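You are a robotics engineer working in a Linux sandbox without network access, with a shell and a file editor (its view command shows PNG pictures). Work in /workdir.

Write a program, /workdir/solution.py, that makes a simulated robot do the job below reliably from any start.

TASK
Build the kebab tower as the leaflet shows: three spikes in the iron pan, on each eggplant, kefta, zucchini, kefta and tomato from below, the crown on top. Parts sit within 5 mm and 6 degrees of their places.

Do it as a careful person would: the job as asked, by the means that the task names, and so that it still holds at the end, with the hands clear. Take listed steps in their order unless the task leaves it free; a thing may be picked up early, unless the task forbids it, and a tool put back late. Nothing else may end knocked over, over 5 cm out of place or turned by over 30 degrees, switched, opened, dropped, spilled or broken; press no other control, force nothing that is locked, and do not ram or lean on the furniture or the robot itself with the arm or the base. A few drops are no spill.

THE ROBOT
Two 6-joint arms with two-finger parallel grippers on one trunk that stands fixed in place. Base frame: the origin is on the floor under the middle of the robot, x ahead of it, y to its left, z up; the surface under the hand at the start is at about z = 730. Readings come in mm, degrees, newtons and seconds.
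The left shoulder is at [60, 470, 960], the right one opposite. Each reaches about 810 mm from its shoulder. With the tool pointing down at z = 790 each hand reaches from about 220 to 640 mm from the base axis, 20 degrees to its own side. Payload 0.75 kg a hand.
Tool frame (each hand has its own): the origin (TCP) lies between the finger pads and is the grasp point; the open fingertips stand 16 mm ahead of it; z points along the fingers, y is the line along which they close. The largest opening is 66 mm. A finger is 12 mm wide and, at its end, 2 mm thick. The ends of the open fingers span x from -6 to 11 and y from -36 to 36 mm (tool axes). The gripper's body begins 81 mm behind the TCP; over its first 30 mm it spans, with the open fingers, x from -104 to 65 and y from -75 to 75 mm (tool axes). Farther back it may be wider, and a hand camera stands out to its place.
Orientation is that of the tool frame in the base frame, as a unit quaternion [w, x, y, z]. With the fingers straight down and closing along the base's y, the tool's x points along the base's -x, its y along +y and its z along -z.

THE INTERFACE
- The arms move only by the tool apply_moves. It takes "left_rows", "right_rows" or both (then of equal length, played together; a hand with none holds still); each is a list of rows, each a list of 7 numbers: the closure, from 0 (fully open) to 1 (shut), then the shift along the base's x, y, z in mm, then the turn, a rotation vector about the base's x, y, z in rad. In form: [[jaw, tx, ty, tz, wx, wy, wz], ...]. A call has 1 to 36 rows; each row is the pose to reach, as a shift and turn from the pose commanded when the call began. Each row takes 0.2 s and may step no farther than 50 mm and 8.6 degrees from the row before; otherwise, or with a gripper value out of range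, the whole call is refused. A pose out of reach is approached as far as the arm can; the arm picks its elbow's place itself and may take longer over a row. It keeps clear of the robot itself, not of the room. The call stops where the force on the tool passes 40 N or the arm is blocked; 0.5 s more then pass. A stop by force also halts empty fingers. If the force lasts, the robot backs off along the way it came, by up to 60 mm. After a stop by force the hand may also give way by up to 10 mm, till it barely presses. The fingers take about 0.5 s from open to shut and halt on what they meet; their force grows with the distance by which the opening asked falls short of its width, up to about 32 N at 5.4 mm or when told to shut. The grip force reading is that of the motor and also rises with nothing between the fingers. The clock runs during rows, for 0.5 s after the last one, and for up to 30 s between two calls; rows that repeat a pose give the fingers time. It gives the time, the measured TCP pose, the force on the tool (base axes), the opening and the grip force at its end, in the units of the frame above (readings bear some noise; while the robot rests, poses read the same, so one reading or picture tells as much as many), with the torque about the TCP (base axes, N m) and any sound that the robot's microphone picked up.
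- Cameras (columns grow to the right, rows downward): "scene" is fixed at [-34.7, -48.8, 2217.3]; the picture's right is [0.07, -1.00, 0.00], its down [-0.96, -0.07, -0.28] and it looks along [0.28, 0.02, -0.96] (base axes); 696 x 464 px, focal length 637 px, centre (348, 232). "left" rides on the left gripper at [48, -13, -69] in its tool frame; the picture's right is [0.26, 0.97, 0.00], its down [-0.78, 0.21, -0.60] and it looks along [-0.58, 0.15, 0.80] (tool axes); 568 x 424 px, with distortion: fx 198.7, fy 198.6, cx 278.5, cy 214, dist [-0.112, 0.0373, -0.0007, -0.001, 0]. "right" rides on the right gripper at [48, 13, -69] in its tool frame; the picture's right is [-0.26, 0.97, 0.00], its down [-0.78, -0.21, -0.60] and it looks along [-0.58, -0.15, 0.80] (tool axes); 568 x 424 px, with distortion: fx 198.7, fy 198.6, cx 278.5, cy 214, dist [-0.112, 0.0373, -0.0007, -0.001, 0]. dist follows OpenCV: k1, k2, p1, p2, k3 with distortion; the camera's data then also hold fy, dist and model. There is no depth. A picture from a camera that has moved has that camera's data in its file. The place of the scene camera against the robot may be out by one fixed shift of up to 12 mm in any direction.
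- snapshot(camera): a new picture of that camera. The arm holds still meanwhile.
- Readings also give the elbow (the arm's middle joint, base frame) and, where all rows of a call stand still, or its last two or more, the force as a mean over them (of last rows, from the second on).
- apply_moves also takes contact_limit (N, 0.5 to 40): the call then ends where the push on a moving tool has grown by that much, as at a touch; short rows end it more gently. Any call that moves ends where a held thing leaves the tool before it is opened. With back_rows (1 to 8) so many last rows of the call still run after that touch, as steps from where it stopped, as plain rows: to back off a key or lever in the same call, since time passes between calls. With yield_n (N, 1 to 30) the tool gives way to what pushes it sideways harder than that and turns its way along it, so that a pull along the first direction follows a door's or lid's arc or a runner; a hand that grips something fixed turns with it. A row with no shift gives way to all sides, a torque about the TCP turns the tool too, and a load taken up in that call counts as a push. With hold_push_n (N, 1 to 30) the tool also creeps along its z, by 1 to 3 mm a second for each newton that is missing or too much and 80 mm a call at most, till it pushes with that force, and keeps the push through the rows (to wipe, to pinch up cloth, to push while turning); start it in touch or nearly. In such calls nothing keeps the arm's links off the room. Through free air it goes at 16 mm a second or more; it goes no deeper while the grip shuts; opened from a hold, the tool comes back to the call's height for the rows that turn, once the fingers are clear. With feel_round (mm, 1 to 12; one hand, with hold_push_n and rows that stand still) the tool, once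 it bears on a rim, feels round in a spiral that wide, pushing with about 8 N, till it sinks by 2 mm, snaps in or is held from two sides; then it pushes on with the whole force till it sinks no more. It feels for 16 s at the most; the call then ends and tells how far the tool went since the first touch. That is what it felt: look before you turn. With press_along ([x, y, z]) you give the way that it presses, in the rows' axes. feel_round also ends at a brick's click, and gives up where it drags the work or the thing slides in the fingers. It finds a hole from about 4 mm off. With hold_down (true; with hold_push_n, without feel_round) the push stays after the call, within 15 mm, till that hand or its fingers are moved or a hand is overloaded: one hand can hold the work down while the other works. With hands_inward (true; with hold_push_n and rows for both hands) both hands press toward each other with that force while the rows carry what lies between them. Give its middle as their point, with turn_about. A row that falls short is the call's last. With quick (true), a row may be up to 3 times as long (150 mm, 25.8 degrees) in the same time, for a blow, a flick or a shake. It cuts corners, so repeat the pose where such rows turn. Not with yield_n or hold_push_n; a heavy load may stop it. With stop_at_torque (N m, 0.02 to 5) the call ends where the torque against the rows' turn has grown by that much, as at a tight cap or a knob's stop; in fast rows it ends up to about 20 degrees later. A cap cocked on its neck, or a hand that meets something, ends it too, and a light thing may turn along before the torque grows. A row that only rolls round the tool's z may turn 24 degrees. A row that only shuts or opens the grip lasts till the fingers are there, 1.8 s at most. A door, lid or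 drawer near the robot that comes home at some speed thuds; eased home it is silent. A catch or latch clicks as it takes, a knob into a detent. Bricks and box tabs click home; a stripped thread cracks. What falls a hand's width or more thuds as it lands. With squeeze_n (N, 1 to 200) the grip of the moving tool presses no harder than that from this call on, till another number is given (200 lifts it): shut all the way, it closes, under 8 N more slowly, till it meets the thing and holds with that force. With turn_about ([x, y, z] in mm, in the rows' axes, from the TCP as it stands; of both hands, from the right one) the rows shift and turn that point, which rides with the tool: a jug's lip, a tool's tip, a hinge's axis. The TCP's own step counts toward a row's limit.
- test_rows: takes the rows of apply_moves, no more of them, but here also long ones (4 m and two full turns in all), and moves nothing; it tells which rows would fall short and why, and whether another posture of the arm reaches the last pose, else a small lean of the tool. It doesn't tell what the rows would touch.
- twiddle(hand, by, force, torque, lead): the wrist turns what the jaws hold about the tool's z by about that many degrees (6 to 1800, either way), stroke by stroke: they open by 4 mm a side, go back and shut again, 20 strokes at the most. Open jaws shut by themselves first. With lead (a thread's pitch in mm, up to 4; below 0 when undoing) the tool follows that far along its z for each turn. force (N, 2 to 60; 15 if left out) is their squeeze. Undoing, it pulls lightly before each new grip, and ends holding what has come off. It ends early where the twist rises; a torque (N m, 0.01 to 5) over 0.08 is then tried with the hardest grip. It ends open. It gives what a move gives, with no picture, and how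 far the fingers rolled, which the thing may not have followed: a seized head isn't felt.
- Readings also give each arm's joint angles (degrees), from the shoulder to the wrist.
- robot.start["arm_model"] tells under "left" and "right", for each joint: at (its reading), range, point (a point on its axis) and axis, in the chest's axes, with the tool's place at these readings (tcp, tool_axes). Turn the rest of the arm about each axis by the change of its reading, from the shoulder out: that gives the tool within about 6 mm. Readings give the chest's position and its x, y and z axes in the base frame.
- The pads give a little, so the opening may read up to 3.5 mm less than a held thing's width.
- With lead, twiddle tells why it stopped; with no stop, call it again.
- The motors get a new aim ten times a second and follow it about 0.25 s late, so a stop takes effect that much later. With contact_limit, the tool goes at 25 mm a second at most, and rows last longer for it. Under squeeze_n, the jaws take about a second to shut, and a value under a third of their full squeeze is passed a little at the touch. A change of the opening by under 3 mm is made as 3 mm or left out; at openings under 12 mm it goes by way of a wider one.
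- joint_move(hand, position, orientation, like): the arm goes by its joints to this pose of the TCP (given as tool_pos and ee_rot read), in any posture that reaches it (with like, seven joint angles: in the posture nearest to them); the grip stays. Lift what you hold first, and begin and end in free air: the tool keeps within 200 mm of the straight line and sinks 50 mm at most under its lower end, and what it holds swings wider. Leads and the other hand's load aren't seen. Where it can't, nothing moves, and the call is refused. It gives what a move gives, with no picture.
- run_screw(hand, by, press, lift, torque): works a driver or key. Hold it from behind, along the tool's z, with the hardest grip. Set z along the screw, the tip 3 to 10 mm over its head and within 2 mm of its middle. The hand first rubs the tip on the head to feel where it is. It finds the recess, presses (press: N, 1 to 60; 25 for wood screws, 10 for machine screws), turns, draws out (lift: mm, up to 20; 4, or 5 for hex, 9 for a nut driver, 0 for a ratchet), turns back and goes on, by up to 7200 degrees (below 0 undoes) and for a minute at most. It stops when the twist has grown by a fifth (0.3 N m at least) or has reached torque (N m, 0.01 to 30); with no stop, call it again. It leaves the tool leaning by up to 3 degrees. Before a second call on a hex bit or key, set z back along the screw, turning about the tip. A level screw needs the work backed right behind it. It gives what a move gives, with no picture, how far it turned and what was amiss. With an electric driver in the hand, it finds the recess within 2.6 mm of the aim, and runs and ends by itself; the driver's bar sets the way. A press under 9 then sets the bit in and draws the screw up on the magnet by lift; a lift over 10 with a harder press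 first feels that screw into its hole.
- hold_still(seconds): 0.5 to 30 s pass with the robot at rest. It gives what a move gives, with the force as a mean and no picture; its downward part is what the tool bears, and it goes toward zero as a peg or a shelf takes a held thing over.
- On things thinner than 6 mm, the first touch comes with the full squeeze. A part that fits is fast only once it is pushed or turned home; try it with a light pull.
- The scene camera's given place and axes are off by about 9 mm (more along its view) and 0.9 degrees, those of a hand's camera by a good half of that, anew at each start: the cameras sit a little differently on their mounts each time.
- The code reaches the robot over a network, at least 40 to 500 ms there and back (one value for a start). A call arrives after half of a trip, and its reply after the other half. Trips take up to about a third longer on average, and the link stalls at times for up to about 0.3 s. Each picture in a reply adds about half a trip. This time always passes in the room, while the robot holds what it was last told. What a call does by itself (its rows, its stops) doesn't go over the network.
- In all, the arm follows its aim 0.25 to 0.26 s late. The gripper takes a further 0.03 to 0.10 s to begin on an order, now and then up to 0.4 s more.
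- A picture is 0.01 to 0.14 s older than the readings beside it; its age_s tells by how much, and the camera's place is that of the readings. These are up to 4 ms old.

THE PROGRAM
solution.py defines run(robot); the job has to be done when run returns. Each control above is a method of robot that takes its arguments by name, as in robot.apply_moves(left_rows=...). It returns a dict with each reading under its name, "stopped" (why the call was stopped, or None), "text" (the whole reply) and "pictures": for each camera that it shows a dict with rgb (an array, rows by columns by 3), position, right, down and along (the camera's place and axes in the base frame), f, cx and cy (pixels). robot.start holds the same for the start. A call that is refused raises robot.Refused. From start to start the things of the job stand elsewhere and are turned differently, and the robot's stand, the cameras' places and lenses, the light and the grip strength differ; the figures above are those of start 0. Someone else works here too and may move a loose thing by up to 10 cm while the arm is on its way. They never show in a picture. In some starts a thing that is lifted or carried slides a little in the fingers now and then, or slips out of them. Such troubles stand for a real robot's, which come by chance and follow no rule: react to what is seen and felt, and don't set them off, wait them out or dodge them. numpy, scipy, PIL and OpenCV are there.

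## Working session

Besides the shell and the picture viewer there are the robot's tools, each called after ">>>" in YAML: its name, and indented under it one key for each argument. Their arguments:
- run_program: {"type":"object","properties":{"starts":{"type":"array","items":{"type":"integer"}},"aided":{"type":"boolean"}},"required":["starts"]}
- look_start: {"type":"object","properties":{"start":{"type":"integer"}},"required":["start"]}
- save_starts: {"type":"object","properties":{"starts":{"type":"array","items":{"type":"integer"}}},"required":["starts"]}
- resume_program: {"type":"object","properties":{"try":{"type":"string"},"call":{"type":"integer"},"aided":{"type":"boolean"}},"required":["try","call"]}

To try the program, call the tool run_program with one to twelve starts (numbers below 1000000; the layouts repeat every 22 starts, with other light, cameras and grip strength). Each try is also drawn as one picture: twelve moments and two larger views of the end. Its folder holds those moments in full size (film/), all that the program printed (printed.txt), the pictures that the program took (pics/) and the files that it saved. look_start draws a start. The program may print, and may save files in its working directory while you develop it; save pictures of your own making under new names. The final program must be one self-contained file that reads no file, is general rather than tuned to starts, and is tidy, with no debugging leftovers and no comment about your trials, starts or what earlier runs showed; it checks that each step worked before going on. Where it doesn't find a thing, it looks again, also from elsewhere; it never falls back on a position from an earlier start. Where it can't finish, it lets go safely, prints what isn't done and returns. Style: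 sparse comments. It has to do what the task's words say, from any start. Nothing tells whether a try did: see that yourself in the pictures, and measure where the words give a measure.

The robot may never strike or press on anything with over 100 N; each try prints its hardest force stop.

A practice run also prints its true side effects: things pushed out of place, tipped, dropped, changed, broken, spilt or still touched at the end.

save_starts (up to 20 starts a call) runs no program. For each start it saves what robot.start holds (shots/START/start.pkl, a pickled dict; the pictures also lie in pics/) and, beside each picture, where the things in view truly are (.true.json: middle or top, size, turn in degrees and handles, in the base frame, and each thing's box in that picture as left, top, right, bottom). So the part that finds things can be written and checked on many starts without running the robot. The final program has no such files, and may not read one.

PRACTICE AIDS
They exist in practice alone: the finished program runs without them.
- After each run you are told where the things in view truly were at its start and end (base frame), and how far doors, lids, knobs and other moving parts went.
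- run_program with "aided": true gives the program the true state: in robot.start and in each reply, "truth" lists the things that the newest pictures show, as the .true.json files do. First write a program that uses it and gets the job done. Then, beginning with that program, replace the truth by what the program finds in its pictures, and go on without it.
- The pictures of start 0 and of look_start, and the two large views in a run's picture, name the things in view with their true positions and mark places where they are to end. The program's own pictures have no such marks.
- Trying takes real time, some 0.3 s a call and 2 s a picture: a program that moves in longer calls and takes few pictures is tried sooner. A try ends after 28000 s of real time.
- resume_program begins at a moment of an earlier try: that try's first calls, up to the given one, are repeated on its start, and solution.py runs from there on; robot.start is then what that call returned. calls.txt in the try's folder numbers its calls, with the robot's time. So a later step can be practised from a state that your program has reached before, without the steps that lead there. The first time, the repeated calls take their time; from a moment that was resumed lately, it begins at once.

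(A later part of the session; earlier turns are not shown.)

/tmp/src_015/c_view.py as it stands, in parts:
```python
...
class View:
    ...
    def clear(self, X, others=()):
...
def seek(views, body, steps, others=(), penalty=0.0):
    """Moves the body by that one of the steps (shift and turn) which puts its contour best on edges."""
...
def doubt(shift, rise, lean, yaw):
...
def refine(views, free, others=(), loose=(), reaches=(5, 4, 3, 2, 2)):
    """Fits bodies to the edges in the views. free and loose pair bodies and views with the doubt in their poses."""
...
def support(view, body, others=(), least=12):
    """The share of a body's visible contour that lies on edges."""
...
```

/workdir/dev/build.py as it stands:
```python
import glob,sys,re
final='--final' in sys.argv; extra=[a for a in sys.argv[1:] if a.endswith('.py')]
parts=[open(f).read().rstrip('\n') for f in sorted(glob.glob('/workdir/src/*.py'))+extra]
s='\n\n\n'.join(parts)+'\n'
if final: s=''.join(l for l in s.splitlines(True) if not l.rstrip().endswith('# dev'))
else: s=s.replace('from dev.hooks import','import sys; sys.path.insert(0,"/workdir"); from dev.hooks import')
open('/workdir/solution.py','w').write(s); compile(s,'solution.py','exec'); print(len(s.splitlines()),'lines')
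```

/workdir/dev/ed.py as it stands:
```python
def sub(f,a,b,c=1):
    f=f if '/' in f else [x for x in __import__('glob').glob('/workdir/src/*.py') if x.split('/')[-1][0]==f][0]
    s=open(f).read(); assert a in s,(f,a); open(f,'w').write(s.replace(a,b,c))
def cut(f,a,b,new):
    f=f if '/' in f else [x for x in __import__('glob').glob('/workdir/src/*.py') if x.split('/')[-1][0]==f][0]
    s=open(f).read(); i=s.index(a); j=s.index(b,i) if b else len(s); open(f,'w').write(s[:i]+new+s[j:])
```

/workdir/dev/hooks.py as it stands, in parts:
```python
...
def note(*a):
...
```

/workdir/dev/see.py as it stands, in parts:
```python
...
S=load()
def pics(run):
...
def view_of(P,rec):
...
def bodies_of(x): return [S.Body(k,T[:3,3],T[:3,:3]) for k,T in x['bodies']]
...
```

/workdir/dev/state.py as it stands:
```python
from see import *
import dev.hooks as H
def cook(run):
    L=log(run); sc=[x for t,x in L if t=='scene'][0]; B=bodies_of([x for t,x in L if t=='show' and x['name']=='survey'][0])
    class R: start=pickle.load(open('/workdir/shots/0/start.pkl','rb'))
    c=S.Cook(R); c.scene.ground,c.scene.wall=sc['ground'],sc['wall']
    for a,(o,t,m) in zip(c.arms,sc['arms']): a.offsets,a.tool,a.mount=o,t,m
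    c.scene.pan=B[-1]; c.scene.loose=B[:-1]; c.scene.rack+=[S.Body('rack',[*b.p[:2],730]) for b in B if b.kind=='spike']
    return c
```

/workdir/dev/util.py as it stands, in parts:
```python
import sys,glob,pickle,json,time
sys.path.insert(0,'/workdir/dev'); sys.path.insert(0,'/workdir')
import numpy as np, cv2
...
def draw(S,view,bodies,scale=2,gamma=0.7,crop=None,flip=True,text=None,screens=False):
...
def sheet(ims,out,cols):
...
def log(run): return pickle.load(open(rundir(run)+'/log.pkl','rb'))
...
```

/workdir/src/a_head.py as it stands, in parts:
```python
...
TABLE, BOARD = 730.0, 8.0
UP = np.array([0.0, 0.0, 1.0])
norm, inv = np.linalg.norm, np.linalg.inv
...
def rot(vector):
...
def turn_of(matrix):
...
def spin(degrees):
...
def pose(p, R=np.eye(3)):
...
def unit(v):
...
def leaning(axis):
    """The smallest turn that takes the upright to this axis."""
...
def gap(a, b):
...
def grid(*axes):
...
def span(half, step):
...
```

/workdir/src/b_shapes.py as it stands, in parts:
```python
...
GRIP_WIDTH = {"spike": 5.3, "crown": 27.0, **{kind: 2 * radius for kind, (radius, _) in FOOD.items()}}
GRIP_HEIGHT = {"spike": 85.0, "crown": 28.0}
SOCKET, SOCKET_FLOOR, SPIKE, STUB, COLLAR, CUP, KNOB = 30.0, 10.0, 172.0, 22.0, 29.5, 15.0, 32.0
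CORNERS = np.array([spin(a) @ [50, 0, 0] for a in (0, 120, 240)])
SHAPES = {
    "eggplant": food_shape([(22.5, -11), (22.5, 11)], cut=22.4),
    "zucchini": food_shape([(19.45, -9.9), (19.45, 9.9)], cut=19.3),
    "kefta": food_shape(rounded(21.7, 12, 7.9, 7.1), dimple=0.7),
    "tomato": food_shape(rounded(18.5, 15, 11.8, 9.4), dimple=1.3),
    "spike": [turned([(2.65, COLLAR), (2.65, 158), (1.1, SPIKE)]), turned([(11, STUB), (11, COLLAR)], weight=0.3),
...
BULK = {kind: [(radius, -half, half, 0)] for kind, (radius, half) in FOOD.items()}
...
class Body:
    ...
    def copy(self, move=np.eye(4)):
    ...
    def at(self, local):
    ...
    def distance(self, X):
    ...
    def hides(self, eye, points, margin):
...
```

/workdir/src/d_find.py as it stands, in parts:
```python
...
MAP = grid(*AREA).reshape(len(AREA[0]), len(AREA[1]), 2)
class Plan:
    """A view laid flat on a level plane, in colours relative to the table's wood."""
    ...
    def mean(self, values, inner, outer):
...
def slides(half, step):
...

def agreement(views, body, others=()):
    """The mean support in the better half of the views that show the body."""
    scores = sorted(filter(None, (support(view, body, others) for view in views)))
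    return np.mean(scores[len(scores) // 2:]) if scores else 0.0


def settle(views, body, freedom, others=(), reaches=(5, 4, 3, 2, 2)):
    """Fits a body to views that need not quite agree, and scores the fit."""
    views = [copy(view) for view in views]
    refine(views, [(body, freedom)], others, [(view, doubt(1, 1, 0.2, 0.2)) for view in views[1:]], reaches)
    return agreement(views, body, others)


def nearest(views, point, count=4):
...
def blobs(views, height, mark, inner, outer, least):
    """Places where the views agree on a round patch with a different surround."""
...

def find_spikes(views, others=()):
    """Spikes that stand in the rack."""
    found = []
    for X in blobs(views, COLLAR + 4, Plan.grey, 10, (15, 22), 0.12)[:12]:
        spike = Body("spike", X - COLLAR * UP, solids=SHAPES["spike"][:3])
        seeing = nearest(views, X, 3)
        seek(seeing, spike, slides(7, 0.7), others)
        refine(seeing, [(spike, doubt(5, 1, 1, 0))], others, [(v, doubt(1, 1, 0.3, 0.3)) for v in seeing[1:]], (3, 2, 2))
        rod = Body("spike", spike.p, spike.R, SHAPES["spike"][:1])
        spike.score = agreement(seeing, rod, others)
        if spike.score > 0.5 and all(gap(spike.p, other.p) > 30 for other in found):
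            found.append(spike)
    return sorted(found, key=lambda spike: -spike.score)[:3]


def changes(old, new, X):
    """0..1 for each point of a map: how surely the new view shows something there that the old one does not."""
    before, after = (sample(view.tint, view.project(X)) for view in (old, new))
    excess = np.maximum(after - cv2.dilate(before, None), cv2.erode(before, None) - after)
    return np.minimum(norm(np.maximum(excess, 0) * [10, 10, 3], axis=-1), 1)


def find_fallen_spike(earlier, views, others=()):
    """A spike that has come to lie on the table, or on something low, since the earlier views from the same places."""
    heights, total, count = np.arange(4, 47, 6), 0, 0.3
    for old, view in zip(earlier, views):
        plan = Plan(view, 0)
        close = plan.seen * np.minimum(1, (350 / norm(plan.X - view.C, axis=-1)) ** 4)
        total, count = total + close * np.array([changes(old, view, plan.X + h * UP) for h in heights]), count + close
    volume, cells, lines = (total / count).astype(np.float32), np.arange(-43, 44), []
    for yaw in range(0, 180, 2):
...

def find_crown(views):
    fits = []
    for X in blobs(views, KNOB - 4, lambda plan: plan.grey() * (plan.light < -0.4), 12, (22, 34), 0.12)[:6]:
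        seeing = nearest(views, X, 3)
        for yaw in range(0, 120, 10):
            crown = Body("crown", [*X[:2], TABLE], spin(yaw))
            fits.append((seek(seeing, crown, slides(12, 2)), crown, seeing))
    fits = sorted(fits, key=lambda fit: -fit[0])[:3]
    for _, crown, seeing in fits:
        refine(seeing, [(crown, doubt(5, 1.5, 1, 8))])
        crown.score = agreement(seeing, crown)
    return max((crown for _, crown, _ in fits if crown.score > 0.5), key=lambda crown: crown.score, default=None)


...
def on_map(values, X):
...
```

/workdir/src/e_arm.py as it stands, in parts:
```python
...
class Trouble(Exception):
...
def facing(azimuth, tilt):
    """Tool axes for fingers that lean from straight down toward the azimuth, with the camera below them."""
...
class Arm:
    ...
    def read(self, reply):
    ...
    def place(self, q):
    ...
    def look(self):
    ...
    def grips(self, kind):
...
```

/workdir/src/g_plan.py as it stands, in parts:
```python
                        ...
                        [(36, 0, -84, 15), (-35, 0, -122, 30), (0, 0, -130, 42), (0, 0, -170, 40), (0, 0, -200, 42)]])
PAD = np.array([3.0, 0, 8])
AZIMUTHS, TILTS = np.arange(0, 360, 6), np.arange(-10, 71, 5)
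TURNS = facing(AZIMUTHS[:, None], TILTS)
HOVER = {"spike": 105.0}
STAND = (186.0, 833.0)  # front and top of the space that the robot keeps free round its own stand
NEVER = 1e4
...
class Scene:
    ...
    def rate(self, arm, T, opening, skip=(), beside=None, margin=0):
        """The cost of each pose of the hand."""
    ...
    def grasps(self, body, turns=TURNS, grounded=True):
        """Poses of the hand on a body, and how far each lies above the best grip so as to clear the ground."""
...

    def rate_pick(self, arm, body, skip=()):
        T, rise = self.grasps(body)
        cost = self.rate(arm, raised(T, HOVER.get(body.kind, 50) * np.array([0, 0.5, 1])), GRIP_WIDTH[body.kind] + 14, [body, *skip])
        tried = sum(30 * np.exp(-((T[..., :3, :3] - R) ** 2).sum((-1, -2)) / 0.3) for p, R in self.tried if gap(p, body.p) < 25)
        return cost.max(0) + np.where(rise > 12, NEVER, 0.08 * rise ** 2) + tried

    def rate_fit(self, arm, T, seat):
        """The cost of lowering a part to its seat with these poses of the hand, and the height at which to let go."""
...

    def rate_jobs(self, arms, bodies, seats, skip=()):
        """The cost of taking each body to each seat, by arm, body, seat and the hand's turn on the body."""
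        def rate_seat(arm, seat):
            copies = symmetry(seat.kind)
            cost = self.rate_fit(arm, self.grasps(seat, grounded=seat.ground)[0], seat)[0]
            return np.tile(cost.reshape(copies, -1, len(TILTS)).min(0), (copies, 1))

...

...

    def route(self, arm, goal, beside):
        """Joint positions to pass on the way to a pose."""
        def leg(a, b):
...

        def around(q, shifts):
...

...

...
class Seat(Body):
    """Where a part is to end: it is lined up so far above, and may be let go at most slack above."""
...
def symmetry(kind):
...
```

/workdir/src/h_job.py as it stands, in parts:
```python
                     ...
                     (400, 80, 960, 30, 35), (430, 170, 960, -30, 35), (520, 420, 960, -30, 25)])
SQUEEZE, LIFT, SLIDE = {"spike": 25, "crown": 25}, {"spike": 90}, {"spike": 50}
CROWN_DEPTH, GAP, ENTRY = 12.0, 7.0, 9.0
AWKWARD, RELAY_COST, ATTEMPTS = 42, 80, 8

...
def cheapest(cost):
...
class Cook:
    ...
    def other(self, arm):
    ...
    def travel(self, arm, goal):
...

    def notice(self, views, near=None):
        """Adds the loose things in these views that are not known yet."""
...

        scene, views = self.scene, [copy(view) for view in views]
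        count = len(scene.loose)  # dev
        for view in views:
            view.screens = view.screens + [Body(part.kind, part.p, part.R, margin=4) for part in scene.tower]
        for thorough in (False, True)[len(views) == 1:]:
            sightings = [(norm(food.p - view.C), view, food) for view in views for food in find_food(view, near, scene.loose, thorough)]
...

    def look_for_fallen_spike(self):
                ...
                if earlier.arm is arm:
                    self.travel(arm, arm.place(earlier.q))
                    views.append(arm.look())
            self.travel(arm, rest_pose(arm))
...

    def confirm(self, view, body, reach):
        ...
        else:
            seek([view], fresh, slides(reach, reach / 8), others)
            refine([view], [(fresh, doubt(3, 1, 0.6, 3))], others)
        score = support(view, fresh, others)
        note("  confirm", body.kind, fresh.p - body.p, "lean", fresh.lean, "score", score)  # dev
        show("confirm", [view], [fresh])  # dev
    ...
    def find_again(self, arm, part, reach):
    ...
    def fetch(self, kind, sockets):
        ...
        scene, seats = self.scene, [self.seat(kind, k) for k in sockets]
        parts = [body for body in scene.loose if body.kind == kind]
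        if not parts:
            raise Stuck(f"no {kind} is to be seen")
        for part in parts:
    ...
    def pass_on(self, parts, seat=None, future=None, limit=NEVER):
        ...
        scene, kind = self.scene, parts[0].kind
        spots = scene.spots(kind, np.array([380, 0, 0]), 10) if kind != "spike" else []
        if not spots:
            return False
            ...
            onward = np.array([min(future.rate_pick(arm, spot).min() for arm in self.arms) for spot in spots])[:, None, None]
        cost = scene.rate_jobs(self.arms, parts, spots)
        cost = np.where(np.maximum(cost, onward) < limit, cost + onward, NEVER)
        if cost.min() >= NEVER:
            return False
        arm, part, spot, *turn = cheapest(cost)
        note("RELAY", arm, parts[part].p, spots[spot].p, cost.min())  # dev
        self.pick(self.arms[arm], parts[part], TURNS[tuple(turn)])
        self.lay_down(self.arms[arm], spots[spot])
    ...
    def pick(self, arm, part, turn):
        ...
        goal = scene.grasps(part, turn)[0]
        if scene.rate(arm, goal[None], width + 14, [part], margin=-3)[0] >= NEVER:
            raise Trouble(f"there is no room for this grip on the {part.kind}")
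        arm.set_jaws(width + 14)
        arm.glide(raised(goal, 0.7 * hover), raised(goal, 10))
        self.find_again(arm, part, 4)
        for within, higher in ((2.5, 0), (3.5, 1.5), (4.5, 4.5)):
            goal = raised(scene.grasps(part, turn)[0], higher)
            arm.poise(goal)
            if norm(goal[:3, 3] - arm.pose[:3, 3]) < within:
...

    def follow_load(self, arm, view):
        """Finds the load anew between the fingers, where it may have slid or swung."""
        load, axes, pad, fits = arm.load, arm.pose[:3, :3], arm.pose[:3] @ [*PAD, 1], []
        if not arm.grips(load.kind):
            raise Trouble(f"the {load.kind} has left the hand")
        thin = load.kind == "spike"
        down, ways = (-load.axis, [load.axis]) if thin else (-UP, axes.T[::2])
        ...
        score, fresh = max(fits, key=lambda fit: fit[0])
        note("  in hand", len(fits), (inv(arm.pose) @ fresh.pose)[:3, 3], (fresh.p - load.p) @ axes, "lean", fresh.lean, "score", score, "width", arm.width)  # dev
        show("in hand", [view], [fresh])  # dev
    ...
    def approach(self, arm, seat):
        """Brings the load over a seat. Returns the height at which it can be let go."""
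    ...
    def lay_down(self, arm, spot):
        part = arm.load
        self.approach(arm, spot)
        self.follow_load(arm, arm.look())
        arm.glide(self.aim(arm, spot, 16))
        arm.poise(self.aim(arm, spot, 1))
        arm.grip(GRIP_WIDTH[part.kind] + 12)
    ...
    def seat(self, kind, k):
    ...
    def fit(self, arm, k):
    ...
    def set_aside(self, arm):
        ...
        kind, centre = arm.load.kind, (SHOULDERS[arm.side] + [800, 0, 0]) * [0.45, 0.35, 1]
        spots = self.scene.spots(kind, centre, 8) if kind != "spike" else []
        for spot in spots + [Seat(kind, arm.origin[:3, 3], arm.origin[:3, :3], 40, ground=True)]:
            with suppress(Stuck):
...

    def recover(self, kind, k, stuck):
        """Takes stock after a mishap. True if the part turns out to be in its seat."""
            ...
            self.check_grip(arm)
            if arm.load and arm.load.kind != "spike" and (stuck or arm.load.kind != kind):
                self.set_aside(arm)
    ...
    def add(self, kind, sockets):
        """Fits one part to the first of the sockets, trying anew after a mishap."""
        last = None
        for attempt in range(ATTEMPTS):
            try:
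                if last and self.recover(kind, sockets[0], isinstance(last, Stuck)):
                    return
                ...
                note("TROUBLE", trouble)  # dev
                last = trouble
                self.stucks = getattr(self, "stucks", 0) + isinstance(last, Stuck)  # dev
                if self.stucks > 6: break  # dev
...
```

```bash
cd /workdir && cat > /tmp/e7.py <<'EOF'
import sys; sys.path.insert(0,'/workdir/dev')
from ed import *
cut('d','def agreement(','def settle(','''def agreement(views, body, others=()):
    """The mean support in the better half of the views that show the body. A spike's collar counts as much as its rod."""
    if body.solids is SHAPES["spike"]:
        return np.mean([agreement(views, Body("spike", body.p, body.R, part), others) for part in (body.solids[:1], body.solids[1:3])])
    scores = sorted(filter(None, (support(view, body, others) for view in views)))
    return np.mean(scores[len(scores) // 2:]) if scores else 0.0


''')
cut('d','def find_spikes(','def changes(','''def find_spikes(views):
    """Spikes that stand in the rack."""
    found = []
    for X in blobs(views, COLLAR + 4, Plan.grey, 10, (15, 22), 0.12)[:12]:
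        spike, seeing = Body("spike", X - COLLAR * UP), nearest(views, X, 3)
        rack = [Body("rack", [*X[:2], TABLE])]
        seek(seeing, spike, slides(7, 0.7), rack)
        spike.score = settle(seeing, spike, doubt(5, 1, 1, 0), rack, (3, 2, 2))
        note("spike?", spike.p, spike.score)  # dev
        if spike.score > 0.6 and all(gap(spike.p, other.p) > 30 for other in found):
            found.append(spike)
    return sorted(found, key=lambda spike: -spike.score)[:3]


''')
cut('d','def find_fallen_spike','def find_crown','''def new_lines(earlier, views, count=6):
    """Middles and directions of thin and low things that have turned up since the earlier views from the same places."""
    def strength(ends):
        return ndimage.map_coordinates(volume, np.c_[np.linspace(*ends, len(cells)), cell + np.outer(cells, way[:2])].T, order=1).sum()

    heights, total, weight = np.arange(4, 47, 6), 0, 0.3
    for old, view in zip(earlier, views):
        plan = Plan(view, 0)
        close = plan.seen * np.minimum(1, (350 / norm(plan.X - view.C, axis=-1)) ** 4)
        total, weight = total + close * np.array([changes(old, view, plan.X + h * UP) for h in heights]), weight + close
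    volume, cells, yaws, scores = (total / weight).astype(np.float32), np.arange(-43, 44), range(0, 180, 2), []
    for yaw in yaws:
        along, across = np.abs(grid(2 * cells, 2 * cells, [0]) @ spin(yaw)).T[:2].reshape(2, len(cells), -1)
        rod, flanks = (along < 80) & (across < 2), (along < 80) & (np.abs(across - 14) < 2)
        scores.append(cv2.filter2D(volume.max(0), -1, rod / rod.sum() - 0.7 * flanks / flanks.sum()))
    scores = np.array(scores)
    peaks = np.argwhere(scores == ndimage.maximum_filter(scores, (15, 25, 25), mode=("wrap", "nearest", "nearest")))
    for turn, *cell in sorted(peaks, key=lambda peak: -scores[tuple(peak)])[:count]:
        way = spin(yaws[turn])[:, 0]
        ends = np.interp(max(grid(*[np.arange(0, len(heights) - 0.9, 0.5)] * 2), key=strength), range(len(heights)), heights)
        yield np.r_[MAP[tuple(cell)], TABLE + ends.mean()], unit(SPIKE * way + (ends[1] - ends[0]) * UP)


def find_fallen_spike(earlier, views, others=()):
    fits = []
    for middle, way in new_lines(earlier, views):
        seeing = nearest(views, middle, 4)
        for axis in (way, -way):
            spike = Body("spike", middle - SPIKE / 2 * axis, leaning(axis))
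            spike.score = fit_lying_spike(seeing, spike, 36, others)
            fits.append(spike)
    note("fallen", [(f.at([0, 0, 86]).round(), round(f.score, 2)) for f in sorted(fits, key=lambda f: -f.score)[:4]])  # dev
    return max((spike for spike in fits if spike.score > 0.6), key=lambda spike: spike.score, default=None)


def fit_lying_spike(views, spike, reach, others=()):
    """Lays the rod on its edges, then slides the collar along it to its own, and scores the fit."""
    rod, collar = (Body("spike", spike.p, spike.R, part) for part in (spike.solids[:1], spike.solids[1:3]))
    moves = grid(span(6, 1), np.radians(span(3, 0.75)))
    seek(views, rod, swung(rod, rod.at(SPIKE / 2 * UP), moves[:, :1] * np.cross(UP, rod.axis), moves[:, 1:] * UP), others, 0.003)
    settle(views, rod, doubt(2, 2, 2, 2), others, (3, 2, 2))
    collar.pose = rod.pose
    seek(views, collar, np.outer(span(reach, 1), [*collar.axis, 0, 0, 0]), others)
    spike.pose = collar.pose
    return settle(views, spike, doubt(2, 1, 1, 2), others, (3, 2, 2))


def find_in_hand(view, load, hand):
    """Where a held part is, which may have slid or swung between the fingers, and how well that fits."""
    axes, pad, thin, fits = hand[:3, :3].T, hand[:3] @ [*PAD, 1], load.kind == "spike", []
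    for drop, reach in [(0, 2), *((drop, 6) for drop in range(0, SLIDE.get(load.kind, 0) + 15, 9)), (0, 12)]:
        fresh = load.copy(pose(-drop * (load.axis if thin else UP)))
        if thin:
            moves = grid(span(reach, reach / 8), span(2, 0.5), span(30 * (reach == 12), 3))
            shifts, turns = moves[:, :1] * load.axis, moves[:, 1:] @ [np.cross(load.axis, axes[1]), axes[1]]
        else:
            moves = grid(span(reach, reach / 4), span(reach, reach / 4), span(2 * reach, reach / 2))
            shifts, turns = moves[:, :2] @ axes[::2], moves[:, 2:] * axes[1]
        seek([view], fresh, swung(fresh, pad, shifts, np.radians(turns)), penalty=0.003 if thin else 0.01)
        freedom = doubt(0.15, 0.15, 0.15, 0.15) if thin else doubt(2, 2, 3, 2 * (load.kind == "crown"))
        fits.append((settle([view], fresh, freedom) - reach / 100 - (fresh.distance(pad + 4 * axes[2]) > 10), fresh))
        if fits[0][0] > (0.85 if thin else 0.72):
            break
    note("  stages", len(fits))  # dev
    return max(fits, key=lambda fit: fit[0])


''')
sub('d','''def agreement(''','''def swung(body, pivot, shifts, turns):
    """Steps that shift a body and then turn it about a pivot."""
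    lever = body.p - pivot
    return np.c_[(rot(turns) @ (lever + shifts)[..., None])[..., 0] - lever, turns]


def agreement(''')
cut('h','    def follow_load(self','        note("  in hand"','''    def follow_load(self, arm, view):
        load = arm.load
        if not arm.grips(load.kind):
            raise Trouble(f"the {load.kind} has left the hand")
        score, fresh = find_in_hand(view, load, arm.pose)
''')
sub('h','"  in hand", len(fits), (inv(arm.pose) @ fresh.pose)[:3, 3], (fresh.p - load.p) @ axes,','"  in hand", 0, (inv(arm.pose) @ fresh.pose)[:3, 3], (fresh.p - load.p) @ arm.pose[:3, :3],')
sub('h','''        else:
            seek([view], fresh, slides(reach, reach / 8), others)
            refine([view], [(fresh, doubt(3, 1, 0.6, 3))], others)
''','''        elif body.lean > 45:
            fit_lying_spike([view], fresh, reach, others)
        else:
            seek([view], fresh, slides(reach, reach / 8), others)
            refine([view], [(fresh, doubt(3, 1, 0.6, 3 * (body.kind == "crown")))], others)
''')
sub('g','PAD = np.array([3.0, 0, 8])\n','')
sub('b','GRIP_HEIGHT = {"spike": 85.0, "crown": 28.0}\n','GRIP_HEIGHT, SLIDE, PAD = {"spike": 85.0, "crown": 28.0}, {"spike": 50}, np.array([3.0, 0, 8])\n')
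sub('h','SQUEEZE, LIFT, SLIDE = {"spike": 25, "crown": 25}, {"spike": 90}, {"spike": 50}','SQUEEZE, LIFT = {"spike": 25, "crown": 25}, {"spike": 90}')
EOF
python3 /tmp/e7.py; cat > dev/t28.py <<'EOF'
from state import *
ims=[]
for run in sys.argv[1:]:
  P=pics(run); c=cook(run); L=[x for t,x in log(run) if t=='show']; first=[view_of(P,r) for r in [x for x in L if x['name']=='survey'][0]['views']]; seen=[]
  for x in L:
    if x['name']=='survey': B=[b for b in bodies_of(x) if b.kind!='spike' or b.p[0]>400]
    if x['name']!='fallen': continue
    V=[view_of(P,r) for r in x['views']]; t0=time.time()
    s=S.find_fallen_spike(first,V,B); print(run,V[0].number,H.NOTES[-1][12:].replace('array','').replace('np.float64',''),round(time.time()-t0,1),flush=True)
    if s and all(S.gap(s.p,q)>10 for q in seen): seen.append(s.p); ims+=[draw(S,v,[s],1.5,.7,crop=(s.at([0,0,86]),80),text=f'{run[-6:]} p{v.number}') for v in S.nearest(V,s.at([0,0,86]),1)]
pickle.dump(ims,open('/tmp/ims_%s.pkl'%sys.argv[1],'wb'))
EOF
(python3 dev/t28.py 016_start1 016_start3 > /tmp/o1.txt 2>&1 &); python3 dev/t28.py 016_start2 016_start4; sleep 30; cat /tmp/o1.txt; python3 - <<'EOF'
import sys; sys.path.insert(0,'/workdir/dev')
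from util import *
sheet(pickle.load(open('/tmp/ims_016_start1.pkl','rb'))+pickle.load(open('/tmp/ims_016_start2.pkl','rb')),'a',5)
EOF
```

```text
016_start2 41 allen [(([ 418., -323.,  741.]), (0.75)), (([ 417., -324.,  743.]), (0.57)), (([ 558., -165.,  762.]), (0.4)), (([ 567., -144.,  759.]), (0.33))] 5.1
016_start2 109 fallen [(([587.,  40., 757.]), (0.63)), (([594.,  48., 756.]), (0.61)), (([598.,  38., 749.]), (0.43)), (([ 622., -120.,  749.]), (0.39))] 4.9
016_start4 32 fallen [(([621.,  30., 742.]), (0.5)), (([602., -36., 735.]), (0.41)), (([619.,  28., 735.]), (0.4)), (([ 560., -118.,  753.]), (0.38))] 4.9
016_start4 72 fallen [(([601., -26., 738.]), (0.5)), (([607.,  -6., 738.]), (0.36)), (([ 651., -179.,  773.]), (0.36)), (([610., -11., 755.]), (0.35))] 5.1
016_start4 103 fallen [(([538., 132., 753.]), (0.69)), (([530., 116., 754.]), (0.54)), (([601., -25., 738.]), (0.48)), (([ 550., -186.,  772.]), (0.41))] 4.9
016_start4 143 fallen [(([602., -24., 738.]), (0.5)), (([570.,  47., 752.]), (0.47)), (([ 546., -168.,  770.]), (0.36)), (([ 547., -222.,  772.]), (0.35))] 5.1
016_start4 171 fallen [(([570.,  47., 750.]), (0.46)), (([616.,  14., 735.]), (0.45)), (([ 548., -222.,  773.]), (0.39)), (([ 636., -188.,  767.]), (0.38))] 5.2
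016_start4 199 fallen [(([543.,  52., 757.]), (0.53)), (([572.,  47., 751.]), (0.52)), (([603., -30., 735.]), (0.48)), (([ 539., -223.,  770.]), (0.42))] 5.2
016_start4 227 fallen [(([531.,  29., 758.]), (0.54)), (([ 547., -164.,  774.]), (0.49)), (([599., -24., 738.]), (0.46)), (([535.,  56., 758.]), (0.42))] 5.1
016_start4 270 fallen [(([605., -17., 735.]), (0.53)), (([ 548., -176.,  773.]), (0.43)), (([ 551., -231.,  769.]), (0.37)), (([574.,  45., 749.]), (0.35))] 5.0
016_start4 298 fallen [(([ 547., -176.,  774.]), (0.46)), (([573.,  46., 749.]), (0.46)), (([601., -25., 738.]), (0.45)), (([601., -15., 738.]), (0.42))] 5.2
016_start1 73 allen [(([567.,  10., 766.]), (0.71)), (([535.,  96., 753.]), (0.63)), (([558., 127., 758.]), (0.53)), (([537.,  11., 752.]), (0.33))] 5.0
016_start1 112 fallen [(([534.,  96., 754.]), (0.65)), (([559., 129., 758.]), (0.51)), (([568.,  11., 766.]), (0.43)), (([569.,  13., 765.]), (0.42))] 4.8
016_start1 140 fallen [(([536.,  99., 755.]), (0.66)), (([555., 126., 760.]), (0.54)), (([513.,  58., 753.]), (0.35)), (([ 572., -116.,  755.]), (0.32))] 4.9
016_start1 168 fallen [(([534.,  96., 754.]), (0.61)), (([556., 126., 759.]), (0.53)), (([287., 477., 741.]), (0.4)), (([ 569., -117.,  751.]), (0.31))] 5.0
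016_start1 241 fallen [(([568.,  10., 766.]), (0.71)), (([530.,  91., 753.]), (0.64)), (([556., 126., 758.]), (0.54)), (([ 554., -132.,  765.]), (0.35))] 5.0
016_start3 32 fallen [(([ 506., -153.,  751.]), (0.69)), (([221.,  67., 759.]), (0.47)), (([ 526., -148.,  754.]), (0.44)), (([228.,  75., 759.]), (0.41))] 4.9
016_start3 74 fallen [(([594., 133., 752.]), (0.72)), (([ 505., -153.,  752.]), (0.68)), (([595., 132., 751.]), (0.6)), (([ 527., -148.,  755.]), (0.38))] 5.1
016_start3 113 fallen [(([594., 134., 753.]), (0.68)), (([563., 110., 768.]), (0.61)), (([569., 125., 770.]), (0.58)), (([595., 133., 752.]), (0.55))] 5.3
016_start3 144 fallen [(([629., 103., 759.]), (0.68)), (([641., 120., 760.]), (0.63)), (([616., 101., 768.]), (0.51)), (([561.,  41., 773.]), (0.46))] 5.1
016_start3 174 fallen [(([645., 112., 755.]), (0.65)), (([647., 111., 753.]), (0.49)), (([570.,  66., 757.]), (0.47)), (([580.,  76., 771.]), (0.45))] 5.2
016_start3 202 fallen [(([647., 110., 753.]), (0.69)), (([650., 112., 752.]), (0.49)), (([616., 104., 770.]), (0.43)), (([ 643., -107.,  750.]), (0.4))] 5.2
016_start3 245 fallen [(([645., 112., 755.]), (0.61)), (([645., 111., 754.]), (0.49)), (([614., 100., 769.]), (0.42)), (([ 644., -107.,  750.]), (0.41))] 5.0
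```

View /workdir/v/a.png

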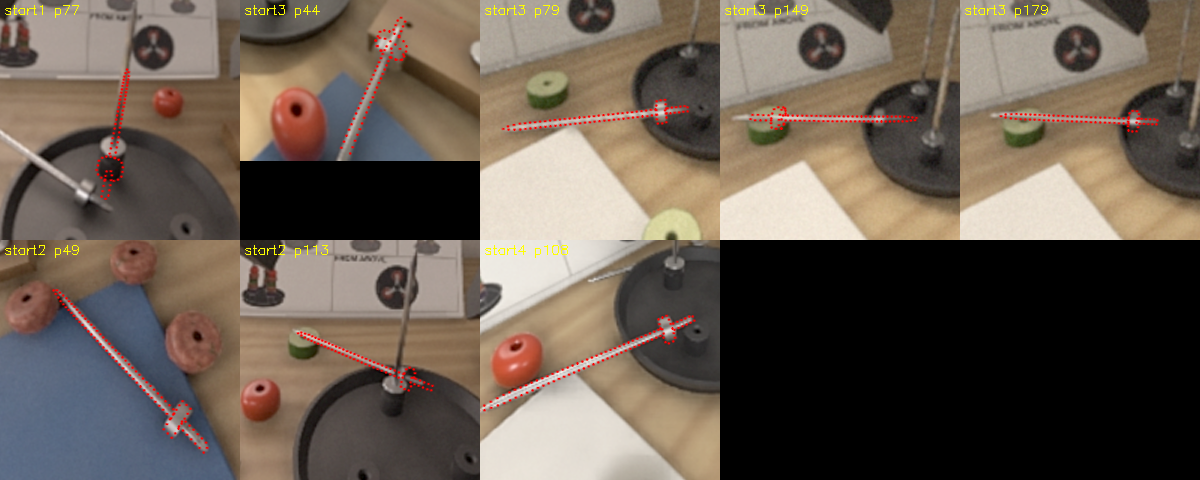

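```bash
cd /workdir && cat > /tmp/e8.py <<'EOF'
import sys; sys.path.insert(0,'/workdir/dev')
from ed import *
cut('d','def find_fallen_spike','def find_in_hand','''def find_fallen_spike(earlier, views, others=()):
    fits = [fit_lying_spike(nearest(views, middle, 5), Body("spike", middle - SPIKE / 2 * way, leaning(way)), others)
            for middle, way in new_lines(earlier, views)]
    note("fallen", [(f.at([0, 0, 86]).round(), round(f.score, 2)) for f in sorted(fits, key=lambda f: -f.score)[:4]])  # dev
    return max((spike for spike in fits if spike.score > 0.48), key=lambda spike: spike.score, default=None)


def fit_lying_spike(views, guess, others=()):
    """Lays the rod on its edges, then looks for the collar near both of its ends."""
    rod, moves, fits = Body("spike", guess.p, guess.R, guess.solids[:1]), grid(span(6, 1), np.radians(span(3, 0.75))), []
    seek(views, rod, swung(rod, rod.at(SPIKE / 2 * UP), moves[:, :1] * np.cross(UP, rod.axis), moves[:, 1:] * UP), others, 0.003)
    settle(views, rod, doubt(1, 1, 1, 1), others, (3, 2, 2))
    for end, R in ((rod.p, rod.R), (rod.at(SPIKE * UP), rod.R * [1, -1, -1])):
        collar = Body("spike", end, R, guess.solids[1:])
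        seek(views, collar, np.outer(span(36, 1), [*collar.axis, 0, 0, 0]), others, 0.002)
        spike = Body("spike", collar.p, R)
        spike.score = settle(views, spike, doubt(1, 1, 1, 1), others, (3, 2, 2))
        fits.append(spike)
    return max(fits, key=lambda spike: spike.score)


''')
sub('h','            fit_lying_spike([view], fresh, reach, others)\n','            fresh = fit_lying_spike([view], body, others)\n')
sub('h','''        scene, views = self.scene, [copy(view) for view in views]
        count = len(scene.loose)  # dev
        for view in views:
            view.screens = view.screens + [Body(part.kind, part.p, part.R, margin=4) for part in scene.tower]
''','''        scene, views = self.scene, [self.screened(view) for view in views]
        count = len(scene.loose)  # dev
''')
sub('h','''    def notice(self''','''    def screened(self, view):
        """The view without what the tower hides."""
        view = copy(view)
        view.screens = view.screens + [Body(part.kind, part.p, part.R, margin=4) for part in self.scene.tower]
        return view

    def notice(self''')
sub('h','''                    self.travel(arm, arm.place(earlier.q))
                    views.append(arm.look())''','''                    self.travel(arm, arm.place(earlier.q))
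                    views.append(self.screened(arm.look()))''')
sub('h','''        if scene.rate(arm, goal[None], width + 14, [part], margin=-3)[0] >= NEVER:
            raise Trouble(f"there is no room for this grip on the {part.kind}")
''','''        if scene.rate(arm, goal[None], width + 14, [part], margin=-3)[0] >= NEVER or norm(turn_of((inv(goal) @ arm.pose)[:3, :3])) > 0.6:
            raise Trouble(f"this grip does not suit the {part.kind} as it lies")
''')
sub('h','''        self.find_again(arm, part, 4)
        for within''','''        self.find_again(arm, part, 4)
        if norm(turn_of((inv(scene.grasps(part, turn)[0]) @ goal)[:3, :3])) > 0.6:
            raise Trouble(f"this grip does not suit the {part.kind} as it lies")
        for within''')
# planner: any tilts, lying spots
sub('g','''TURNS = facing(AZIMUTHS[:, None], TILTS)
''','''CROSSWISE = np.r_[-110:-69:10, 70:111:10]
TURNS = facing(AZIMUTHS[:, None], TILTS)
''')
sub('g','''    def rate_pick(self, arm, body, skip=()):
        T, rise = self.grasps(body)
''','''    def rate_pick(self, arm, body, skip=(), turns=TURNS):
        T, rise = self.grasps(body, turns)
''')
sub('g','np.where(rise > 12, NEVER','np.where(rise > (8 if body.kind == "spike" else 12), NEVER')
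cut('g','    def rate_jobs(','    def route(','''    def rate_jobs(self, arms, bodies, seats, skip=(), tilts=TILTS):
        """The cost of taking each body to each seat, by arm, body, seat and the hand's azimuth and tilt on the body."""
        def rate_seat(arm, seat):
            copies = symmetry(seat.kind)
            cost = self.rate_fit(arm, self.grasps(seat, turns, seat.ground)[0], seat)[0]
            return np.tile(cost.reshape(copies, -1, len(tilts)).min(0), (copies, 1))

        turns = facing(AZIMUTHS[:, None], tilts)
        picks = np.array([[self.rate_pick(arm, body, skip, turns) for body in bodies] for arm in arms])
        fits = np.array([[rate_seat(arm, seat) for seat in seats] for arm in arms])
        return picks[:, :, None] + fits[:, None] + 0.012 * (tilts - 35) ** 2 * (tilts is TILTS)

    def spots(self, kind, centre, count):
        """Free and level places to lay a part on, near a centre where possible."""
        thin, found = kind == "spike", []
        radius, bottom = (14, -7) if thin else BULK[kind][0][:2]
        X = grid(np.arange(340, 660, 20), np.arange(-500, 421, 20), [TABLE + 15])
        for axis in [unit(spin(a) @ [1, 0, -0.07]) for a in range(0, 360, 45)] if thin else [UP]:
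            covered = X[:, None] + np.outer(span(SPIKE / 2 * thin, 17), axis)
            levels = on_map(self.ground, covered[:, :, None] + grid(*[span(radius + 8, radius + 8)] * 2, [0])).reshape(len(X), -1)
            rooms = [body.distance(covered) for body in self.obstacles] + [on_map(self.wall, covered), norm(covered - self.pan.p, axis=-1) - 96]
            room = np.min(rooms, (0, 2)) - radius
            merit = np.where((np.ptp(levels, axis=1) == 0) & (room > 14), np.minimum(room, 45) - norm((X - centre)[:, :2], axis=1) / 8, -NEVER)
            for _ in range(2 if thin else count):
                best = merit.argmax()
                if merit[best] > -NEVER:
                    p = np.r_[X[best, :2], levels[best, 0] - bottom] - SPIKE / 2 * thin * axis
                    found.append(Seat(kind, p, leaning(axis), 40, ground=True))
                    merit[norm(X - X[best], axis=1) < 50] = -NEVER
        return found

''')
sub('h','''        spots = scene.spots(kind, np.array([380, 0, 0]), 10) if kind != "spike" else []
''','''        spots, tilts = scene.spots(kind, np.array([380, 0, 0]), 10), CROSSWISE if kind == "spike" else TILTS
''')
sub('h','cost = scene.rate_jobs(self.arms, parts, spots)\n','cost = scene.rate_jobs(self.arms, parts, spots, tilts=tilts)\n')
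sub('h','''        arm, part, spot, *turn = cheapest(cost)
''','''        arm, part, spot, azimuth, tilt = cheapest(cost)
''')
sub('h','self.pick(self.arms[arm], parts[part], TURNS[tuple(turn)])','self.pick(self.arms[arm], parts[part], facing(AZIMUTHS[azimuth], tilts[tilt]))')
sub('h','''        parts = [body for body in scene.loose if body.kind == kind]
''','''        parts = [body for body in scene.loose if body.kind == kind]
        parts = [part for part in parts if kind == "spike" and part.lean > 45] or parts
''')
sub('h','''        spots = self.scene.spots(kind, centre, 8) if kind != "spike" else []
        for spot in spots + [''','''        for spot in self.scene.spots(kind, centre, 8) + [''')
sub('h','''        self.approach(arm, spot)
        self.follow_load(arm, arm.look())
''','''        self.approach(arm, spot)
        with suppress(Stuck):
            self.follow_load(arm, arm.look())
''')
sub('h','''    def recover(self, kind, k, stuck):''','''    def recover(self, kind, k, stuck):''')
sub('h','''            if arm.load and arm.load.kind != "spike" and (stuck or arm.load.kind != kind):''','''            if arm.load and (stuck > (kind == "spike") or arm.load.kind != kind):''')
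sub('h','''        last = None
        for attempt''','''        last, stuck = None, 0
        for attempt''')
sub('h','self.recover(kind, sockets[0], isinstance(last, Stuck))','self.recover(kind, sockets[0], stuck)')
sub('h','''                last = trouble
''','''                last, stuck = trouble, stuck + 1 if isinstance(trouble, Stuck) else 0
''')
sub('h','AWKWARD, RELAY_COST, ATTEMPTS = 42, 80, 8','AWKWARD, RELAY_COST, ATTEMPTS = 42, 80, 10')
EOF
python3 /tmp/e8.py; sed -i 's/V=\[view_of(P,r) for r in x\[.views.\]\]; t0=time.time()/c.scene.stacks[0]=[b for b in B if b.kind=="spike" and b.p[2]>738 and b.lean<20]; V=[c.screened(view_of(P,r)) for r in x["views"]]; t0=time.time()/' dev/t28.py
(python3 dev/t28.py 016_start1 016_start3 > /tmp/o1.txt 2>&1 &); python3 dev/t28.py 016_start2 016_start4 | cut -c1-125; sleep 45; cut -c1-125 /tmp/o1.txt; python3 - <<'EOF'
import sys; sys.path.insert(0,'/workdir/dev')
from util import *
sheet(pickle.load(open('/tmp/ims_016_start1.pkl','rb'))+pickle.load(open('/tmp/ims_016_start2.pkl','rb')),'a',5)
EOF
```

```text
016_start2 41 allen [(([ 418., -323.,  741.]), (0.68)), (([ 570., -139.,  757.]), (0.3)), (([702., -77., 760.]), (0.27)), (([
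016_start2 109 fallen [(([593.,  47., 756.]), (0.66)), (([ 660., -169.,  767.]), (0.31)), (([ 636., -106.,  745.]), (0.31)), 
016_start4 32 fallen [(([611.,  10., 738.]), (0.39)), (([ 559., -116.,  753.]), (0.37)), (([617.,  11., 735.]), (0.37)), (([ 
016_start4 72 fallen [(([603., -11., 742.]), (0.58)), (([ 558., -127.,  751.]), (0.47)), (([ 562., -114.,  741.]), (0.41)), (
016_start4 103 fallen [(([539., 133., 752.]), (0.67)), (([616.,  10., 734.]), (0.45)), (([ 552., -185.,  771.]), (0.41)), (([
016_start4 143 fallen [(([ 581., -202.,  738.]), (0.42)), (([606., -10., 737.]), (0.39)), (([ 549., -200.,  771.]), (0.36)), 
016_start4 171 fallen [(([607., -19., 734.]), (0.43)), (([ 552., -185.,  770.]), (0.38)), (([ 572., -112.,  756.]), (0.32)), 
016_start4 199 fallen [(([614.,   1., 734.]), (0.48)), (([ 563., -107.,  754.]), (0.34)), (([ 539., -224.,  769.]), (0.33)), 
016_start4 227 fallen [(([604., -11., 737.]), (0.53)), (([ 547., -188.,  773.]), (0.36)), (([ 696., -179.,  769.]), (0.34)), 
016_start4 270 fallen [(([614.,   6., 735.]), (0.42)), (([ 550., -186.,  772.]), (0.42)), (([ 580., -197.,  762.]), (0.28)), 
016_start4 298 fallen [(([610.,  -4., 737.]), (0.39)), (([614.,  19., 737.]), (0.37)), (([ 550., -170.,  772.]), (0.35)), (([
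016_start1 73 allen [(([535.,  96., 754.]), (0.65)), (([ 565., -120.,  750.]), (0.36)), (([658., -69., 755.]), (0.29)), (([ 5
016_start1 112 fallen [(([533.,  98., 756.]), (0.69)), (([491.,  69., 754.]), (0.34)), (([ 569., -120.,  749.]), (0.31)), (([
016_start1 140 fallen [(([534.,  97., 756.]), (0.64)), (([603., -96., 752.]), (0.32)), (([ 535., -189.,  750.]), (0.3)), (([ 
016_start1 168 fallen [(([534.,  97., 755.]), (0.68)), (([489.,  74., 756.]), (0.39)), (([288., 511., 739.]), (0.33)), (([ 57
016_start1 241 fallen [(([534.,  97., 755.]), (0.65)), (([467.,  61., 757.]), (0.34)), (([ 557., -129.,  764.]), (0.27)), (([
016_start3 32 fallen [(([ 503., -153.,  752.]), (0.59)), (([228.,  75., 759.]), (0.42)), (([212.,  71., 734.]), (0.37)), (([ 
016_start3 74 fallen [(([ 504., -153.,  752.]), (0.65)), (([597., 135., 752.]), (0.6)), (([ 666., -178.,  749.]), (0.36)), ((
016_start3 113 fallen [(([577., 149., 775.]), (0.58)), (([619., 139., 734.]), (0.53)), (([591.,  63., 774.]), (0.43)), (([ 66
016_start3 144 fallen [(([644., 110., 753.]), (0.68)), (([ 644., -112.,  753.]), (0.4)), (([599.,  94., 768.]), (0.34)), (([ 
016_start3 174 fallen [(([648., 112., 753.]), (0.6)), (([626.,  87., 752.]), (0.42)), (([580.,  63., 754.]), (0.34)), (([ 662
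016_start3 202 fallen [(([647., 111., 753.]), (0.61)), (([580.,  63., 754.]), (0.36)), (([ 650., -182.,  755.]), (0.34)), (([
016_start3 245 fallen [(([647., 111., 753.]), (0.7)), (([618.,  67., 758.]), (0.49)), (([ 643., -107.,  750.]), (0.4)), (([58
```

View /workdir/v/a.png

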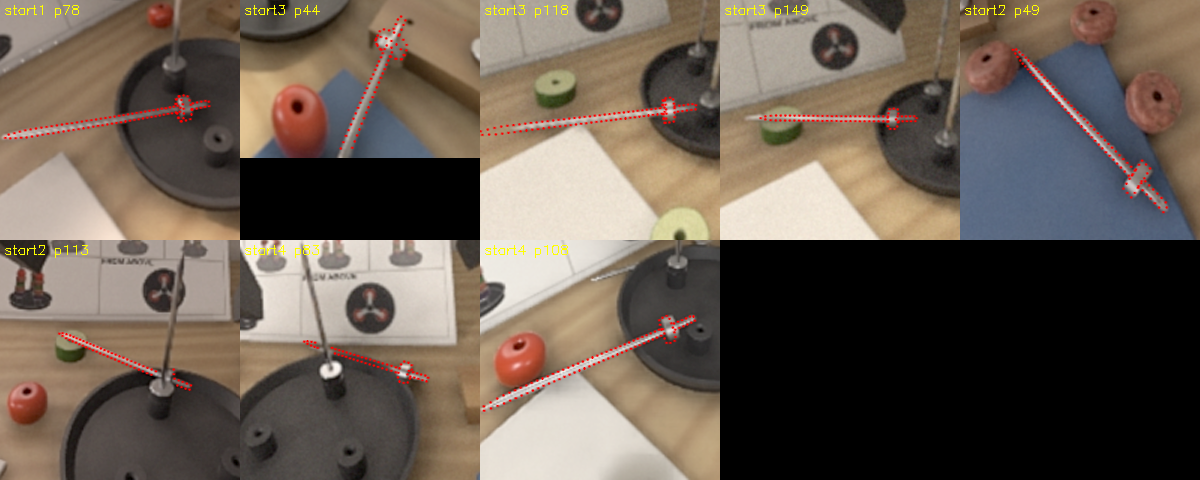

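```bash
cd /workdir && cat > dev/t33.py <<'EOF'
from state import *
real=[];ghost=[]
for run in sorted(d.split('/')[-1] for p in sys.argv[1:] for d in glob.glob(f'/workdir/runs/{p}*')):
    P=pics(run); c=cook(run); sp=[b for b in c.scene.loose if b.kind=='spike']
    for n,x in enumerate([x for t,x in log(run) if t=='show' and x['name']=='survey'][:4]):
        V=[view_of(P,r) for r in x['views']]; H.NOTES.clear(); S.find_spikes(V); sc={}
        for l in H.NOTES:
            p=np.array(l.split('[')[2].split(']')[0].split(),float); s=float(l.split()[-1]); d=[S.gap(p,b.p) for b in sp]
            if min(d)<12 and n==0: sc[np.argmin(d)]=max(s,sc.get(np.argmin(d),0))
            elif min(d)>12 and S.gap(p,c.scene.pan.p)>100: ghost.append((s,run,n,p.round()))
        if n==0: real+=[(sc.get(i,0),run) for i in range(3)]
print('real',sorted(real)[:8],np.median([r[0] for r in real])); print('ghost',sorted(ghost,key=lambda g:-g[0])[:6])
EOF
(python3 dev/t33.py 014 015 016 > /tmp/o1.txt 2>&1 &); python3 dev/t32.py 015; sleep 45; cat /tmp/o1.txt
```

```text
48 [ 0  0  0  0  0 24 14 48] [0.43 0.23 0.08 0.09 0.07 2.96 0.09 8.89] [ 2.31  2.08  1.03  1.03  1.65 10.65 27.4   9.94]
real [(0.84, '015_start15'), (0.85, '014_start15'), (0.85, '015_start16'), (0.85, '016_start3'), (0.86, '014_start11'), (0.86, '014_start15'), (0.86, '014_start9'), (0.86, '015_start11')] 0.9
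ghost [(0.94, '014_start11', 1, array([ 496., -135.,  734.])), (0.5, '015_start10', 0, array([ 242., -384.,  734.])), (0.48, '014_start14', 0, array([ 495., -547.,  734.])), (0.46, '016_start4', 0, array([ 485., -466.,  734.])), (0.45, '016_start3', 2, array([ 683., -319.,  734.])), (0.44, '014_start8', 0, array([ 694., -373.,  734.]))]
```

```bash
cd /workdir && sed -i 's/if spike.score > 0.6 and all/if spike.score > 0.65 and all/; /note("spike?"/d' src/d_find.py && python3 dev/build.py && cat > dev/summ.py <<'EOF'
# short summary of runs
import sys,glob,re
for f in sorted(g for p in sys.argv[1:] for g in glob.glob(f'/workdir/runs/{p}*/notes.txt')):
    L=open(f).read().splitlines()
    ev=[re.sub(r'\s+',' ',l)[:150] for l in L if re.search('TROUBLE|STOPPED|LOST|NOT ENTERED|SOUND|INJECT|PLACED \w+ False',l)]
    print(f.split('/')[-2],L[-1].split(']')[0],'placed',sum(bool(re.search(r'PLACED \w+ True',l)) for l in L),'relays',sum('RELAY' in l for l in L),'measures',sum('  miss' in l for l in L))
    for e in ev[:14]: print('    ',e)
EOF
```

```text
1655 lines
```

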